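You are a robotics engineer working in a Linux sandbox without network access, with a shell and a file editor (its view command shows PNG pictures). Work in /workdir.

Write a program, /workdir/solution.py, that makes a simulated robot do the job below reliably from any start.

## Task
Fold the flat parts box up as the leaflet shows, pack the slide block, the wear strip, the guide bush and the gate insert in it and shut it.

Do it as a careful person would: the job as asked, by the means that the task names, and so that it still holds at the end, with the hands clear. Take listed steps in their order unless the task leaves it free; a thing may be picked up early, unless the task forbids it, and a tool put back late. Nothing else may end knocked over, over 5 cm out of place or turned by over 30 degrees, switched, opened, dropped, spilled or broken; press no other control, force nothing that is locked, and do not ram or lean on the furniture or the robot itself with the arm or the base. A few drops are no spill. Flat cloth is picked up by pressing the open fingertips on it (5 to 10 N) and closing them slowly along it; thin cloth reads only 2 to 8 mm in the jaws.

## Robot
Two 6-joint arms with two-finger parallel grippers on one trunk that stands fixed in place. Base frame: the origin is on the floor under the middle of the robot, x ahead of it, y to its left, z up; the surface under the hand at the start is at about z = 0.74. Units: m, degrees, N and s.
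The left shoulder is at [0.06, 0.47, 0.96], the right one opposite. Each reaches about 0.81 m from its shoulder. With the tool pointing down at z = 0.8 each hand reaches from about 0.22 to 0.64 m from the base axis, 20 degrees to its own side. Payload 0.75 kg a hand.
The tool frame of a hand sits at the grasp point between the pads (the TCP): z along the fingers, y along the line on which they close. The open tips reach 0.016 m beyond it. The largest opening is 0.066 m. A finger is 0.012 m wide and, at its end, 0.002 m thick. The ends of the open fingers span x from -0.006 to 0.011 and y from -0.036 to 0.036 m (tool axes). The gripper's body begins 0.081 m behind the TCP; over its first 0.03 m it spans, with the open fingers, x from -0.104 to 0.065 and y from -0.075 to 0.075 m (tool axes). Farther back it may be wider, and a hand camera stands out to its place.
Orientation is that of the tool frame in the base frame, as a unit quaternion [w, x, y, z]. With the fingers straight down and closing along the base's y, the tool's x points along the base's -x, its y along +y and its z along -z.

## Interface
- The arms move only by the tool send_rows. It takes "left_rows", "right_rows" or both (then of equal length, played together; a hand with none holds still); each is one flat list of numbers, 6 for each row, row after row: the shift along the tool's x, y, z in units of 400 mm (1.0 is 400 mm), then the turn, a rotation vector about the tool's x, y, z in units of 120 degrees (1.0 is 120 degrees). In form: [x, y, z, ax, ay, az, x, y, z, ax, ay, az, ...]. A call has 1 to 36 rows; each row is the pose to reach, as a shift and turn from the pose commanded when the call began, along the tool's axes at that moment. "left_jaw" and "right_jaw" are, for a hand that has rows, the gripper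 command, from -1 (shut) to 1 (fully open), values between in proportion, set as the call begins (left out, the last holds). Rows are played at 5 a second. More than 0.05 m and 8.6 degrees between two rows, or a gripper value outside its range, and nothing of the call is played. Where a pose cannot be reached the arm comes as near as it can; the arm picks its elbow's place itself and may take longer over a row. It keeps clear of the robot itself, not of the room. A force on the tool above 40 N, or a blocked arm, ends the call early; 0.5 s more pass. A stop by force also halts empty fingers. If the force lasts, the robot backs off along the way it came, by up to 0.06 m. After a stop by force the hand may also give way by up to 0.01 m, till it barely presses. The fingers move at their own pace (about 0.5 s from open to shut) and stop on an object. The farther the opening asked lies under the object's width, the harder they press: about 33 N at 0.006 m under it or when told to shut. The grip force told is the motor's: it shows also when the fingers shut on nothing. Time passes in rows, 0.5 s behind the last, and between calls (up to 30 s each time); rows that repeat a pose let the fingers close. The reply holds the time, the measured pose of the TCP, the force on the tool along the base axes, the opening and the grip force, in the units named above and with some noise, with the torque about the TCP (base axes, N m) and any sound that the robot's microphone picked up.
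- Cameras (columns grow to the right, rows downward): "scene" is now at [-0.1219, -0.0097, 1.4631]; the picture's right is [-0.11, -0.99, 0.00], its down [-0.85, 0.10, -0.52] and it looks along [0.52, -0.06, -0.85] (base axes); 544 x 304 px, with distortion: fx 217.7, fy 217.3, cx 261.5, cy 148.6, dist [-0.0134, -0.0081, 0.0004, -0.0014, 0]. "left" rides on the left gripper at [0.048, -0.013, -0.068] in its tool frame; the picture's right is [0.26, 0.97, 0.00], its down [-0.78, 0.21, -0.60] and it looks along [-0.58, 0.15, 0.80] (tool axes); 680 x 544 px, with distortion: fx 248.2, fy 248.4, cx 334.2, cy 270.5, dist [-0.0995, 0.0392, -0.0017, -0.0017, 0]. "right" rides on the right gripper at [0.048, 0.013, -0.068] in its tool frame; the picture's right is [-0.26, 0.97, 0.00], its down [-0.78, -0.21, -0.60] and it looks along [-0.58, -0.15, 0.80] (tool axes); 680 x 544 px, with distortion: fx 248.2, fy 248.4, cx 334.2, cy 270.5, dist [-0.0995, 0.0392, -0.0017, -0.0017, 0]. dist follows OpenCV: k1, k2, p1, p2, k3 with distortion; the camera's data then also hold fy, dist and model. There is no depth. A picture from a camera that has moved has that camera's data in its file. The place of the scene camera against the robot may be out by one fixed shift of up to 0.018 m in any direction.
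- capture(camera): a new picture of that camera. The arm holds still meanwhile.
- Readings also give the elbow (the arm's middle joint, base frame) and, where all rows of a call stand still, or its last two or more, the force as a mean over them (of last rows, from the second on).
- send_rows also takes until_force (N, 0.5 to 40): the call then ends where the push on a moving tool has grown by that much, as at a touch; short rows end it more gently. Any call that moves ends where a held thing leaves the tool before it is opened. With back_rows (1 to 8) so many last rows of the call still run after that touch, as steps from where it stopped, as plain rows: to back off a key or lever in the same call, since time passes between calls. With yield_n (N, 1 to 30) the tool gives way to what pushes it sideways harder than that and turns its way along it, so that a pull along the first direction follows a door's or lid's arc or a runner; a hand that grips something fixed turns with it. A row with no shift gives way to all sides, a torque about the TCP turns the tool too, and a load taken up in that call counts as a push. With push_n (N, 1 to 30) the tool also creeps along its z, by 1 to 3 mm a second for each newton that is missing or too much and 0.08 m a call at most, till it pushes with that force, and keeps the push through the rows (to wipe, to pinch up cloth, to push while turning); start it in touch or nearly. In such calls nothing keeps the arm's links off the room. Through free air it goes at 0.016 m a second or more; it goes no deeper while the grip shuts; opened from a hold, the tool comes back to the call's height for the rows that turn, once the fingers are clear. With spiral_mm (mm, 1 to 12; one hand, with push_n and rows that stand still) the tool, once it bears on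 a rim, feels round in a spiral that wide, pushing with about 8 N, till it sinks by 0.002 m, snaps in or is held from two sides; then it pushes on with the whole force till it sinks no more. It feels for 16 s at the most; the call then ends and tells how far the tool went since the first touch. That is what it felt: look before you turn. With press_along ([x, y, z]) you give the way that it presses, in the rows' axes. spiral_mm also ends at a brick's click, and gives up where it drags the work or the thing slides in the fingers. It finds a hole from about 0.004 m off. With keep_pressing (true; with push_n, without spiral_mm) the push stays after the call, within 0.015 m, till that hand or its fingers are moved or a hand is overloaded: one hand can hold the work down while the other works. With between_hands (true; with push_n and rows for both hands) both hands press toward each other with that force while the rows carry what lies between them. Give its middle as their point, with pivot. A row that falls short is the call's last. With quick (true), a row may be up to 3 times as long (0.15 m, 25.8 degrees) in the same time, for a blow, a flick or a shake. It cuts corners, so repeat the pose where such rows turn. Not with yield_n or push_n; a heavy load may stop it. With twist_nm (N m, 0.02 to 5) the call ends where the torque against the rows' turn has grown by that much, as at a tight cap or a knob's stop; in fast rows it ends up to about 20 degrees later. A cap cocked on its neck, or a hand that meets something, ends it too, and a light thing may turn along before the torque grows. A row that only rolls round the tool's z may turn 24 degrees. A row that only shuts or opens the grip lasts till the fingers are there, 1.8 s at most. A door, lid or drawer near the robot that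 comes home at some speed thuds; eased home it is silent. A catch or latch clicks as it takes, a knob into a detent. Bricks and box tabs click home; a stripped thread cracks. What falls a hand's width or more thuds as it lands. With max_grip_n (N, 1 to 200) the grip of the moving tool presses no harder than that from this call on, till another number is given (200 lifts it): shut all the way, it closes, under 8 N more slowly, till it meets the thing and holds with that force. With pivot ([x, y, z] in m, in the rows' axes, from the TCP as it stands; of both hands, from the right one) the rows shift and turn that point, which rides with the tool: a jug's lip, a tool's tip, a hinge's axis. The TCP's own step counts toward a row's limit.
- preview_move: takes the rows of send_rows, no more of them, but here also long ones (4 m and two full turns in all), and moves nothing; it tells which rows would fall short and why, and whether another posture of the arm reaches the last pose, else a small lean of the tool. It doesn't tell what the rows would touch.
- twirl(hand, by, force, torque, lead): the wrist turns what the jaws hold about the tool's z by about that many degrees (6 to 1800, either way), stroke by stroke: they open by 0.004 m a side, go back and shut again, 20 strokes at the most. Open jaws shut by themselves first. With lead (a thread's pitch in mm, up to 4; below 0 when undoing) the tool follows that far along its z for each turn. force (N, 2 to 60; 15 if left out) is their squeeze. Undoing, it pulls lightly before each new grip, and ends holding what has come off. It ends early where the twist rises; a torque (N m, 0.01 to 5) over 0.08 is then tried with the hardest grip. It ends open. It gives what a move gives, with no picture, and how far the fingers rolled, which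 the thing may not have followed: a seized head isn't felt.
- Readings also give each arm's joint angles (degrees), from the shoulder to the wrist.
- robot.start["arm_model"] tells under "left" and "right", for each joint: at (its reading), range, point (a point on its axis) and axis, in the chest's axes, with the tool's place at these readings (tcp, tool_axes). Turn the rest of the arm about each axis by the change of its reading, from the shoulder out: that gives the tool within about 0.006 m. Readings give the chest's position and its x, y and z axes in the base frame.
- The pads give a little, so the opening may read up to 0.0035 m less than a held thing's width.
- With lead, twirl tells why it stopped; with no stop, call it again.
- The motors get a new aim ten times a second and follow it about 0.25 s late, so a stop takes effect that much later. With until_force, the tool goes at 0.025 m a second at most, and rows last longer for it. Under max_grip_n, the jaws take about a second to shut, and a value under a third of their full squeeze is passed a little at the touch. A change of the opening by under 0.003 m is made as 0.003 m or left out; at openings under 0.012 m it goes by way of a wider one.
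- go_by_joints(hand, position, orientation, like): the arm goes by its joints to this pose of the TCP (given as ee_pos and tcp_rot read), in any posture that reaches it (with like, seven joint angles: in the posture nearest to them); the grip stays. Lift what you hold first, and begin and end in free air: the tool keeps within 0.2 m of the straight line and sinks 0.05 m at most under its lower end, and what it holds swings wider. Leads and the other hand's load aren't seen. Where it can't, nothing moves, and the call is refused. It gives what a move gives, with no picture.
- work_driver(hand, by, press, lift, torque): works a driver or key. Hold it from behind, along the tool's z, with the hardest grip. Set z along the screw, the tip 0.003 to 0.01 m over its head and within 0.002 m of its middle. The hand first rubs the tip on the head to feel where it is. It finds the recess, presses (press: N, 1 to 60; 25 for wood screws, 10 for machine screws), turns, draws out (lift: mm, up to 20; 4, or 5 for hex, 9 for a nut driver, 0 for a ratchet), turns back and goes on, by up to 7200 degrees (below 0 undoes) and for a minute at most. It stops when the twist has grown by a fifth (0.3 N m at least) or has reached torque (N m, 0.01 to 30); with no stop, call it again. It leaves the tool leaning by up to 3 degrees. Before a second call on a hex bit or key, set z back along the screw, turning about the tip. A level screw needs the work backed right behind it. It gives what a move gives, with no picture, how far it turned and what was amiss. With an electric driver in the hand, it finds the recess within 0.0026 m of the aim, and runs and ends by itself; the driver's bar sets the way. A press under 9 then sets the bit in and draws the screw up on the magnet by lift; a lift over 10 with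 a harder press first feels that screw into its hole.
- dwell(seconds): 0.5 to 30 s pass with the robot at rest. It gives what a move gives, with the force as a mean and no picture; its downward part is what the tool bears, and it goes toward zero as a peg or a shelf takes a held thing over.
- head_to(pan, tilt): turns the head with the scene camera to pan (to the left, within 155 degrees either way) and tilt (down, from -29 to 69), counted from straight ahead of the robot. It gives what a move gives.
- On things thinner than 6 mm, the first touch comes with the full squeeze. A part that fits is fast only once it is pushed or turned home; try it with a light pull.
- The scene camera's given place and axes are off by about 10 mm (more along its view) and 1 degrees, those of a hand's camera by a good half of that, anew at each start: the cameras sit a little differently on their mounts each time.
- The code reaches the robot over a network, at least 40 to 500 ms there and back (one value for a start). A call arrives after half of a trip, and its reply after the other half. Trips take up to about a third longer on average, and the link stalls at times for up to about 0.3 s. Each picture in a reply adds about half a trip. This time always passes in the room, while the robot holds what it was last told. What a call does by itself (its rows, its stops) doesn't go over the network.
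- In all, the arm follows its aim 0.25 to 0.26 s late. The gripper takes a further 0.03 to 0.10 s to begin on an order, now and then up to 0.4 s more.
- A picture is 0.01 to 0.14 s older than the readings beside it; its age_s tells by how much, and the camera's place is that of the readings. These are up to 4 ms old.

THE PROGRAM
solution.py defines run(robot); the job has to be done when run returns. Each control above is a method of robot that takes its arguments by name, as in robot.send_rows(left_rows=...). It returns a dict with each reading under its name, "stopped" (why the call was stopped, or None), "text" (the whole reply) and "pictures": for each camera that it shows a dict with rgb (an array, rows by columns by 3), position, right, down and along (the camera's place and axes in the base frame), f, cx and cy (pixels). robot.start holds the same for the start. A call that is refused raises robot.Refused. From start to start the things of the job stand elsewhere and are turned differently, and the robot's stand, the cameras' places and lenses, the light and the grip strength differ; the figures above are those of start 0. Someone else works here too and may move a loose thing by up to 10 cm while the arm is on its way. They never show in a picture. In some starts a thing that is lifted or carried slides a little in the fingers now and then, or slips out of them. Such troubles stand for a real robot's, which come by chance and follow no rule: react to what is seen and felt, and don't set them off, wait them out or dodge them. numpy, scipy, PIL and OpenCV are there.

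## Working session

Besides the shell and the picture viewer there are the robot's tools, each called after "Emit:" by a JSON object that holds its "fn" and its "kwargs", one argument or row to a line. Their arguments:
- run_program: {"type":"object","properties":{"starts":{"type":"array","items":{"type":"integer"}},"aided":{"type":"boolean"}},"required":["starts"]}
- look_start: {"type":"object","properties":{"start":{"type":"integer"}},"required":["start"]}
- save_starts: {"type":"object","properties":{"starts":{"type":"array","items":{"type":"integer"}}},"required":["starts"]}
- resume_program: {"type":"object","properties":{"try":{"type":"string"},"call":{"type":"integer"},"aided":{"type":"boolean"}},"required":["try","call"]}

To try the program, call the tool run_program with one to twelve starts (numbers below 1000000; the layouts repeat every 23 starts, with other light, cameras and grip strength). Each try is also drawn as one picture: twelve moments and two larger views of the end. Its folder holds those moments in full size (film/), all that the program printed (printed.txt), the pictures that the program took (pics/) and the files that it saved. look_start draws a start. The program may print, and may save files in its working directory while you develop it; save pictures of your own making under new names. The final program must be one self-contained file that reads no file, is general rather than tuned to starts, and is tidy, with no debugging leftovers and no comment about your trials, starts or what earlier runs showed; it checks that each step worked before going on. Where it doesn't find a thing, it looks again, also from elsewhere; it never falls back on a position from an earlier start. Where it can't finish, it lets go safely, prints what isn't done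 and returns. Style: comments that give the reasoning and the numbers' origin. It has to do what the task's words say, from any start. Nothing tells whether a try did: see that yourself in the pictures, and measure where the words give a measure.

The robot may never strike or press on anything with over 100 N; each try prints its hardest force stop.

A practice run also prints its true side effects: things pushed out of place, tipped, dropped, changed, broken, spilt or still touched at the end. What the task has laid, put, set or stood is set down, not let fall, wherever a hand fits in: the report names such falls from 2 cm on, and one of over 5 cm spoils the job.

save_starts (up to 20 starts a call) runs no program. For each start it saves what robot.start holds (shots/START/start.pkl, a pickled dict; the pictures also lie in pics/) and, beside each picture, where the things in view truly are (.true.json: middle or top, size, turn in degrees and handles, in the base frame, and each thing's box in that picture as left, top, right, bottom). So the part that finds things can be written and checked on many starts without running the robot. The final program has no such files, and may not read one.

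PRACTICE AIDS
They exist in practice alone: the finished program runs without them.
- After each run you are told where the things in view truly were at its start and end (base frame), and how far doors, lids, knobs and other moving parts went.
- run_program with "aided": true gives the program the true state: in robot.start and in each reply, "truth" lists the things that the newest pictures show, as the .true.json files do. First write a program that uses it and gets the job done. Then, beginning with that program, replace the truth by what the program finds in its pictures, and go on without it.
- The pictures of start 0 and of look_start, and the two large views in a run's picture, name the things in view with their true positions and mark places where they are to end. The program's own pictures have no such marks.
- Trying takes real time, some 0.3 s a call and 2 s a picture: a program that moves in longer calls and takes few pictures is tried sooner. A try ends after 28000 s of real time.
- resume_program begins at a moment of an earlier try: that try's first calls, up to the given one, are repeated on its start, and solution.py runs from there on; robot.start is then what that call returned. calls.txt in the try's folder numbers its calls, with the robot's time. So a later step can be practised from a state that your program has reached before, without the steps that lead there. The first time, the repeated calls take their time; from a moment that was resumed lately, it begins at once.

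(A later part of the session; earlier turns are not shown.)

View /tmp/a.png

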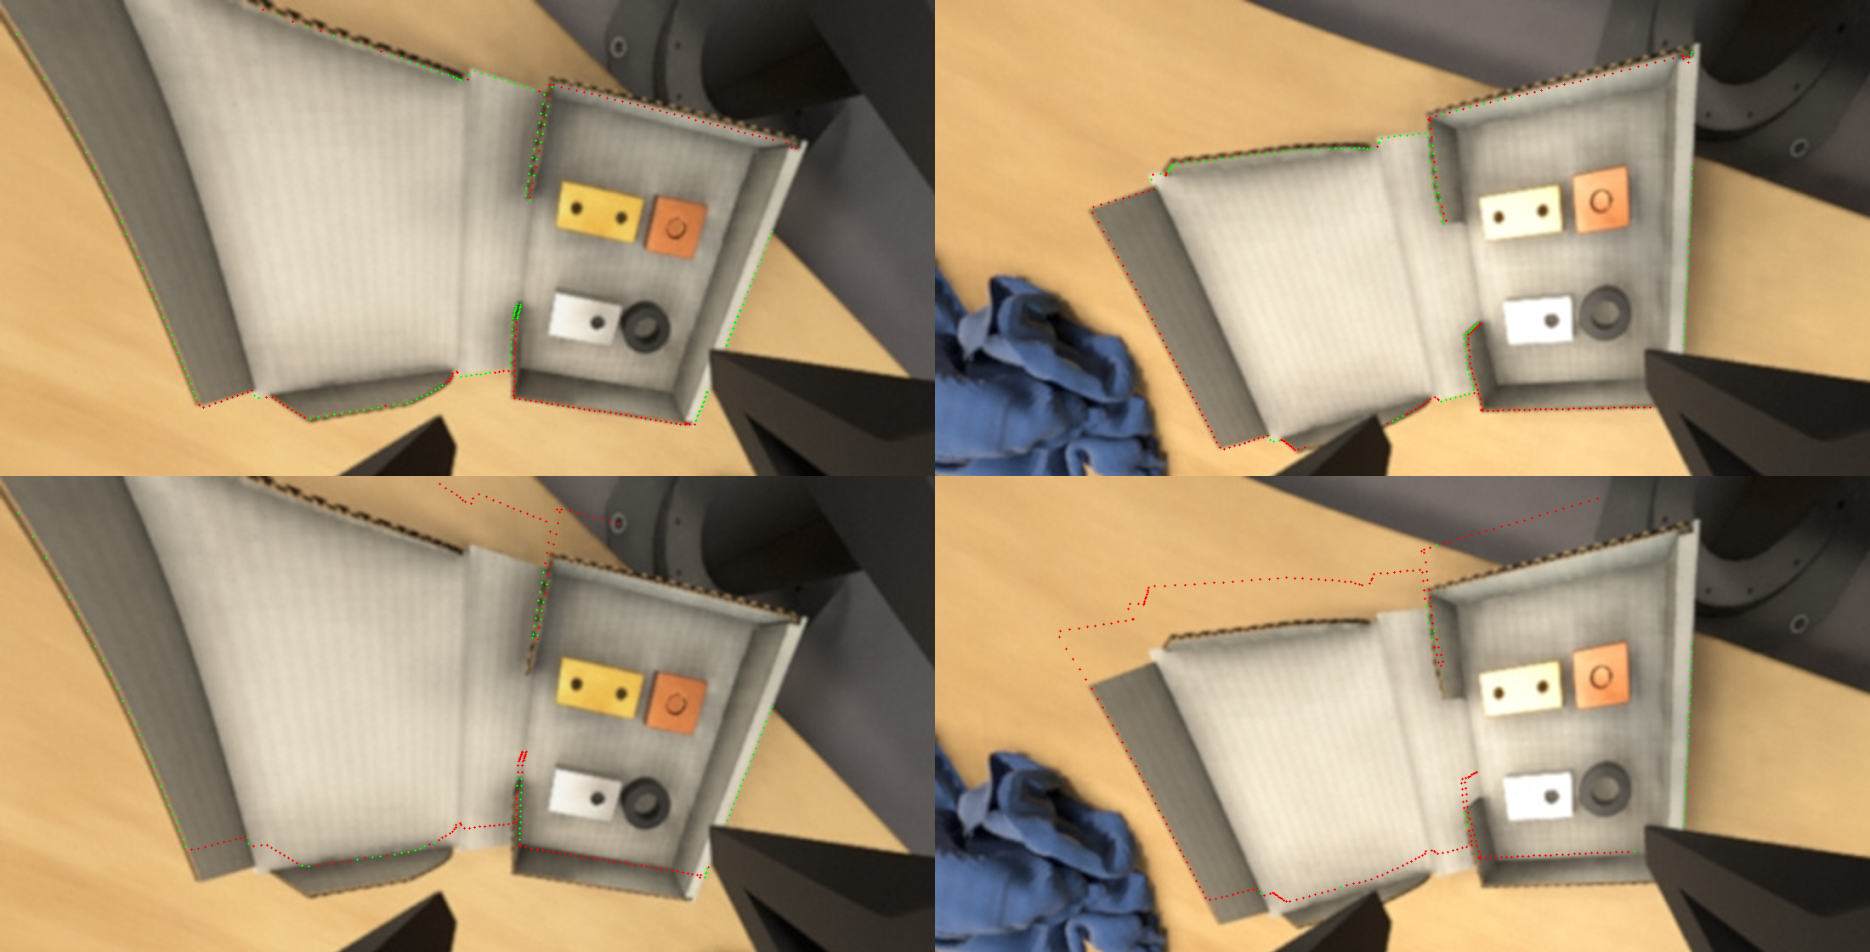

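```bash
cd /workdir; ls; ls runs | tail -20; wc -l src/*.py
```

```text
dev
pics
runs
shots
solution.py
src
start0
072_start13
072_start16
072_start17
072_start20
072_start3
072_start5
073_start17
074_start16
075_start1
075_start10
075_start15
075_start17
075_start19
075_start20
075_start22
075_start4
075_start5
075_start6
075_start7
075_start9
    86 src/a_head.py
   150 src/b_box.py
   108 src/c_view.py
   292 src/d_arm.py
   166 src/e_see.py
    85 src/f_survey.py
    70 src/g_follow.py
    71 src/h_bench.py
   267 src/i_fold.py
   112 src/j_roll.py
   164 src/k_pack.py
    70 src/m_shut.py
   451 src/n_job.py
  2092 total
```

```bash
cd /workdir; cat src/a_head.py src/b_box.py src/c_view.py
```

```text
import numpy as np
import cv2
from scipy.ndimage import map_coordinates
from scipy.spatial.transform import Rotation

MM = 0.001
DEG = np.pi / 180
X, Y, Z = np.eye(3)
TABLE = 0.74


class GiveUp(Exception):
    """The job cannot be finished; the text says why."""


class Mishap(Exception):
    """A move did not go as planned; the step is looked at and tried again."""


# ---------------------------------------------------------------- rigid motions
def unit(v):
    v = np.asarray(v, float)
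    return v / np.linalg.norm(v)


def turn(rotvec):
    """Rotation matrix of a rotation vector (Rodrigues)."""
    x, y, z = rotvec
    a = (x * x + y * y + z * z) ** 0.5
    if a < 1e-12:
        return np.eye(3)
    K = np.array([[0, -z, y], [z, 0, -x], [-y, x, 0]]) / a
    return np.eye(3) + np.sin(a) * K + (1 - np.cos(a)) * K @ K


def rotvec_of(R):
    return Rotation.from_matrix(R).as_rotvec()


def pose(R=None, p=(0, 0, 0)):
    T = np.eye(4)
    T[:3, :3] = np.eye(3) if R is None else R
    T[:3, 3] = p
    return T


def inverse(T):
    return pose(T[:3, :3].T, -T[:3, :3].T @ T[:3, 3])


def carry(T, points):
    return np.asarray(points, float) @ T[:3, :3].T + T[:3, 3]


def nudge(v):
    """Pose of a small shift v[:3] and turn v[3:]."""
    return pose(turn(v[3:]), v[:3])


def about(point, rotvec):
    """Turn about an axis through a point."""
    R = turn(rotvec)
    return pose(R, point - R @ point)


def axes(z, y):
    """Tool axes with the fingers along z, closing as nearly along y as that allows."""
    z = unit(z)
    y = unit(y - z * np.dot(y, z))
    return np.column_stack([np.cross(y, z), y, z])


def wrap(angle):
    return (angle + np.pi) % (2 * np.pi) - np.pi


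def least_squares(residuals, x, steps=4, h=1e-5):
    """Gauss-Newton; returns the solution and its covariance."""
    x = np.array(x, float)
    for _ in range(steps):
        r = residuals(x)
        J = np.column_stack([(residuals(x + h * e) - r) / h for e in np.eye(len(x))])
        covariance = np.linalg.inv(J.T @ J)
        x -= covariance @ J.T @ r
    return x, covariance


# ---------------------------------------------------------------- the box
# Box axes: origin on the table under the floor's middle, X to the box's right, Y toward the
# lid. The die-cut outline (mm) was measured on rectified pictures of the flat blank.
CARD = 2.8 * MM


def both_sides(points):
    """Whole outline from its right half."""
    return points + [(-x, y) for x, y in points[::-1]]


# name: parent, direction away from the crease, the crease's distance along it, convex pieces
PANELS = {
    "floor": (None, None, 0, [both_sides([(91.4, -71.4), (91.4, 71.4)])]),
    "front": ("floor", -Y, 71.4, [both_sides([(91.8, -120.4), (91.8, -71.4)])]),
    "top": ("front", -Y, 120.4, [both_sides([(87.7, -127.4), (87.7, -120.4)])]),
    "inner": ("top", -Y, 127.4, [both_sides([(84.6, -172.5), (87.7, -127.4)])] + [
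        [(s * 34, -175.4), (s * 66, -175.4), (s * 68, -172.5), (s * 32, -172.5)] for s in (1, -1)]),
    "back": ("floor", Y, 71.4, [both_sides([(91.4, 71.4), (91.4, 120.4)])]),
    "lid": ("back", Y, 120.4, [both_sides([(87, 120.4), (87, 253.2)])]),
    "flap": ("lid", Y, 253.2, [both_sides([(81, 253.2), (71, 294)])]),
}
SIDES = {"right": 1, "left": -1}
for _name, _s in SIDES.items():
    for _panel, _parent, _out, _crease, _outline in (
        ("side", "floor", _s * X, 91.4, [(91.4, -68.1), (140.7, -68.1), (140.7, 68.1), (91.4, 68.1)]),
        ("front ear", _name + " side", -Y, 68,
         [(94.5, -127.2), (128.6, -127.2), (138.8, -107), (138.8, -68), (94.5, -68)]),
        ("back ear", _name + " side", Y, 68,
         [(94.5, 68), (138.8, 68), (138.8, 104.4), (128.8, 124), (94.5, 124)]),
        ("wing", "lid", _s * X, 87,
         [(87, 126), (96, 128.4), (106.4, 136.6), (117.3, 151.3), (127.8, 171), (127.8, 230.3), (87, 246.7)]),
    ):
        PANELS[f"{_name} {_panel}"] = (_parent, _out, _crease, [[(_s * x, y) for x, y in _outline]])
CREASES = list(PANELS)[1:]
SLOTS = [[(s * 31.8, -66.8), (s * 68.3, -66.8), (s * 68.3, -62.3), (s * 31.8, -62.3)] for s in (1, -1)]


def crease_line(name):
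    """A point on a crease and its axis in the flat blank; a positive turn folds inward."""
    _, out, distance, _ = PANELS[name]
    return out * distance * MM + Z * CARD / 2, np.cross(out, Z)


class Box:
    """Where the box stands and how far each crease is folded (radians)."""

    def __init__(self, x, y, yaw, folds=None):
        self.x, self.y, self.yaw = x, y, yaw
        self.folds = dict.fromkeys(CREASES, 0.0)
        self.folds.update(folds or {})

    def changed(self, folds=None, shift=(0, 0, 0)):
        return Box(self.x + shift[0], self.y + shift[1], self.yaw + shift[2], {**self.folds, **(folds or {})})

    @property
    def frame(self):
        return pose(turn(Z * self.yaw), (self.x, self.y, TABLE))

    def bent(self, **degrees):
        return self.changed({name.replace("_", " "): angle * DEG for name, angle in degrees.items()})

    def panel_poses(self):
        """For each panel, the motion that takes flat-blank coordinates to the base frame."""
        poses = {"floor": self.frame}
        for name in CREASES:
            point, axis = crease_line(name)
            poses[name] = poses[PANELS[name][0]] @ about(point, axis * self.folds[name])
        return poses

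    def rims(self, panels=PANELS):
        poses = self.panel_poses()
        return np.vstack([carry(poses[name], RIMS[name][0]) for name in panels])


def blend(a, b, share):
    """A box part of the way from one state to another."""
    return a.changed({n: a.folds[n] + share * (b.folds[n] - a.folds[n]) for n in CREASES},
                     share * np.array([b.x - a.x, b.y - a.y, wrap(b.yaw - a.yaw)]))


def panel_length(name):
    _, out, distance, pieces = PANELS[name]
    return (max(np.dot(corner, out[:2]) for corner in pieces[0]) - distance) * MM


def family(name):
    """A panel and all that hangs on it."""
    return [name] + [n for child in CREASES if PANELS[child][0] == name for n in family(child)]


def anticlockwise(outline):
    P = np.array(outline, float) * MM
    Q = np.roll(P, -1, 0)
    return P if np.sum(P[:, 0] * Q[:, 1] - P[:, 1] * Q[:, 0]) > 0 else P[::-1]


NOTHING, CUT, OUTER, WHITE = range(4)


def prism(name, outline):
    """Planes n.p <= d of a convex piece of card, and what each shows: a face, a fold or a cut edge."""
    P = anticlockwise(outline)
    E = np.roll(P, -1, 0) - P
    N = np.column_stack([E[:, 1], -E[:, 0], 0 * E[:, 0]]) / np.linalg.norm(E, axis=1)[:, None]
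    creases = [PANELS[n][1:3] for n in CREASES if name in (n, PANELS[n][0])]
    creased = [any(abs(middle @ out[:2] / MM - distance) < 0.3 for out, distance in creases) for middle in P + E / 2]
    return np.vstack([Z, -Z, N]), np.r_[CARD, 0, np.sum(N[:, :2] * P, 1)], np.r_[WHITE, OUTER, np.where(creased, OUTER, CUT)]


def rim_points(outlines, spacing=4 * MM):
    """Points on both rims of the cut edges, with the edge's direction."""
    points, directions = [], []
    for outline in outlines:
        P = anticlockwise(outline)
        for a, b in zip(P, np.roll(P, -1, 0)):
            n = max(1, int(np.linalg.norm(b - a) / spacing))
            for z in (CARD, 0):
                points += [np.r_[a + (b - a) * (k + 0.5) / n, z] for k in range(n)]
                directions += [np.r_[unit(b - a), 0]] * n
    return np.array(points), np.array(directions)


PRISMS = [(name, *prism(name, piece)) for name in PANELS for piece in PANELS[name][3]]
RIMS = {name: rim_points(PANELS[name][3] + (SLOTS if name == "floor" else [])) for name in PANELS}


def cast_rays(poses, origin, rays):
    """What each ray from the origin meets first on the box, and how far away."""
    kind = np.full(len(rays), NOTHING)
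    depth = np.full(len(rays), np.inf)
    for name, normals, offsets, kinds in PRISMS:
        T = poses[name]
        o, d = T[:3, :3].T @ (origin - T[:3, 3]), rays @ T[:3, :3]
        rate = d @ normals.T
        rate[np.abs(rate) < 1e-9] = 1e-9
        t = (offsets - normals @ o) / rate
        entries = np.where(rate < 0, t, -np.inf)
        entry, leave = entries.max(1), np.where(rate > 0, t, np.inf).min(1)
        hit = (entry < leave) & (entry > 0) & (entry < depth)
        # The outside is white too, but it looks so only where it faces the ceiling's light.
        face = np.where((kinds == OUTER) & (normals @ T[2, :3] > 0.3), WHITE, kinds)[entries.argmax(1)]
        if name == "floor":
            at = (o + d * np.where(hit, entry, 0)[:, None]) / MM
            (x0, y0), _, (x1, y1), _ = SLOTS[0]
            face[(np.abs(at[:, 0]) > x0) & (np.abs(at[:, 0]) < x1) & (at[:, 1] > y0) & (at[:, 1] < y1)] = CUT
        kind[hit], depth[hit] = face[hit], entry[hit]
    return kind, depth


# ---------------------------------------------------------------- pictures
class View:
    """One picture with its lens and its camera's pose (x right, y down, z along)."""

    def __init__(self, picture):
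        self.rgb = np.asarray(picture["rgb"])
        self.focal = np.array([picture["f"], picture.get("fy", picture["f"])])
        self.centre = np.array([picture["cx"], picture["cy"]])
        self.dist = np.array(picture.get("dist", np.zeros(5)), float)
        R = np.column_stack([picture["right"], picture["down"], picture["along"]])
        self.camera = pose(Rotation.from_matrix(R).as_matrix(), picture["position"])
        smooth = cv2.GaussianBlur(self.rgb.astype(np.float32), (0, 0), 0.7)
        # The card's white face is twice as bright in blue as the wood or its own cut edge,
        # whatever the colour cast; so the blue channel carries its outline.
        self.blue = smooth[..., 2]
        self.log_blue = {width: cv2.GaussianBlur(np.log(self.blue + 10), (0, 0), width / 2) for width in (2, 4)}
        # The robot is black: wide dark patches hide the scene and their borders are no card edges.
        brightness = smooth.max(2)
        dark = (brightness < 0.36 * np.percentile(brightness, 92)).astype(np.uint8)
        dark = cv2.morphologyEx(dark, cv2.MORPH_OPEN, np.ones((9, 9), np.uint8))
        self.hidden = cv2.dilate(dark, np.ones((7, 7), np.uint8)) > 0

    def distort(self, xy):
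        k1, k2, p1, p2, k3 = self.dist
        x, y = xy[..., 0], xy[..., 1]
        r2 = x * x + y * y
        gain = 1 + r2 * (k1 + r2 * (k2 + r2 * k3))
        return np.stack([x * gain + 2 * p1 * x * y + p2 * (r2 + 2 * x * x),
                         y * gain + 2 * p2 * x * y + p1 * (r2 + 2 * y * y)], -1)

    def project(self, points, camera=None):
        """Pixels of base-frame points; points behind the camera land far outside the picture."""
        camera = self.camera if camera is None else camera
        c = (np.asarray(points, float) - camera[:3, 3]) @ camera[:3, :3]
        xy = np.clip(c[..., :2] / np.maximum(c[..., 2:], 1e-4), -4, 4)
        return np.where(c[..., 2:] > 1e-4, self.distort(xy) * self.focal + self.centre, -1e4)

    def rays(self, pixels, camera=None):
        camera = self.camera if camera is None else camera
        aim = (np.asarray(pixels, float) - self.centre) / self.focal
        xy = aim.copy()
        for _ in range(25):
            xy += 0.6 * (aim - self.distort(xy))
        d = np.concatenate([xy, np.ones_like(xy[..., :1])], -1)
        return d / np.linalg.norm(d, axis=-1, keepdims=True) @ camera[:3, :3].T

    def shows(self, pixels, border=3):
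        """Which pixels lie in the picture and are not covered by the robot."""
        h, w = self.hidden.shape
        u, v = pixels[..., 0], pixels[..., 1]
        inside = (u >= border) & (v >= border) & (u < w - 1 - border) & (v < h - 1 - border)
        return inside & ~self.hidden[np.clip(v + 0.5, 0, h - 1).astype(int), np.clip(u + 0.5, 0, w - 1).astype(int)]

    def sample(self, image, pixels):
        return map_coordinates(image, [pixels[..., 1], pixels[..., 0]], order=1, mode="nearest")


class Outline:
    """The borders of the white face that a view should show for a supposed box."""

    def __init__(self, view, box, camera=None, panels=PANELS):
        self.view = view
        camera = view.camera if camera is None else camera
        poses = box.panel_poses()
        self.panel = np.concatenate([[list(PANELS).index(name)] * len(RIMS[name][0]) for name in panels])
        self.local = np.vstack([RIMS[name][0] for name in panels])
        self.points = points = np.vstack([carry(poses[name], RIMS[name][0]) for name in panels])
        along = np.vstack([RIMS[name][1] @ poses[name][:3, :3].T for name in panels])
        self.pixels = view.project(points, camera)
        tangent = view.project(points + along * 0.2 * MM, camera) - self.pixels
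        self.normals = tangent[:, ::-1] * [1, -1] / (np.linalg.norm(tangent, axis=1)[:, None] + 1e-9)
        self.range = np.linalg.norm(points - camera[:3, 3], axis=1)
        self.keep(view.shows(self.pixels))
        beside = np.vstack([self.pixels - 0.4 * self.normals, self.pixels + 0.4 * self.normals])
        kind, depth = cast_rays(poses, camera[:3, 3], view.rays(beside, camera))
        kind, depth = kind.reshape(2, -1), depth.reshape(2, -1)
        self.normals[kind[1] == WHITE] *= -1
        self.keep((kind.max(0) == WHITE) & (kind.min(0) <= CUT) & (depth.min(0) > self.range - 3 * MM))

    def keep(self, chosen):
        for field in ("panel", "local", "points", "pixels", "normals", "range"):
            setattr(self, field, getattr(self, field)[chosen])

    def predicted(self, poses, camera):
        T = np.array([poses[name] for name in PANELS])[self.panel]
        return self.view.project(np.einsum("nij,nj->ni", T[:, :3, :3], self.local) + T[:, :3, 3], camera)

    def snap(self, reach):
        """Move each point along its normal to the best bright-to-dark step within reach pixels."""
        steps = np.arange(-reach - 1.5, reach + 1.6, 0.5)
        lines = self.pixels[:, None] + steps[:, None] * self.normals[:, None]
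        aside = (self.normals[:, ::-1] * [1, -1])[:, None]
        level = sum(self.view.sample(self.view.blue, lines + k * aside) for k in (-1, 0, 1)) / 3
        drop = level[:, :-4] - level[:, 4:]
        contrast = drop / (level[:, :-4] + 10)
        merit = drop * np.exp(-0.5 * (steps[2:-2] / (reach + 1)) ** 2) * self.view.shows(lines[:, 2:-2], 1)
        peak = (drop[:, 1:-1] >= drop[:, :-2]) & (drop[:, 1:-1] >= drop[:, 2:])
        best = np.where(peak, merit[:, 1:-1], -1).argmax(1) + 1
        rows = np.arange(len(best))
        a, b, c = (drop[rows, best + k] for k in (-1, 0, 1))
        self.offset = steps[best + 2] + 0.25 * np.clip((a - c) / np.minimum(a - 2 * b + c, -1e-6), -1, 1)
        self.found = (contrast[rows, best] > 0.09) & (merit[rows, best] > 0) & peak[rows, best - 1]
        self.targets = self.pixels + self.offset[:, None] * self.normals

    def misfit(self, poses, camera):
        return np.sum((self.predicted(poses, camera) - self.targets) * self.normals, 1) * self.found
```

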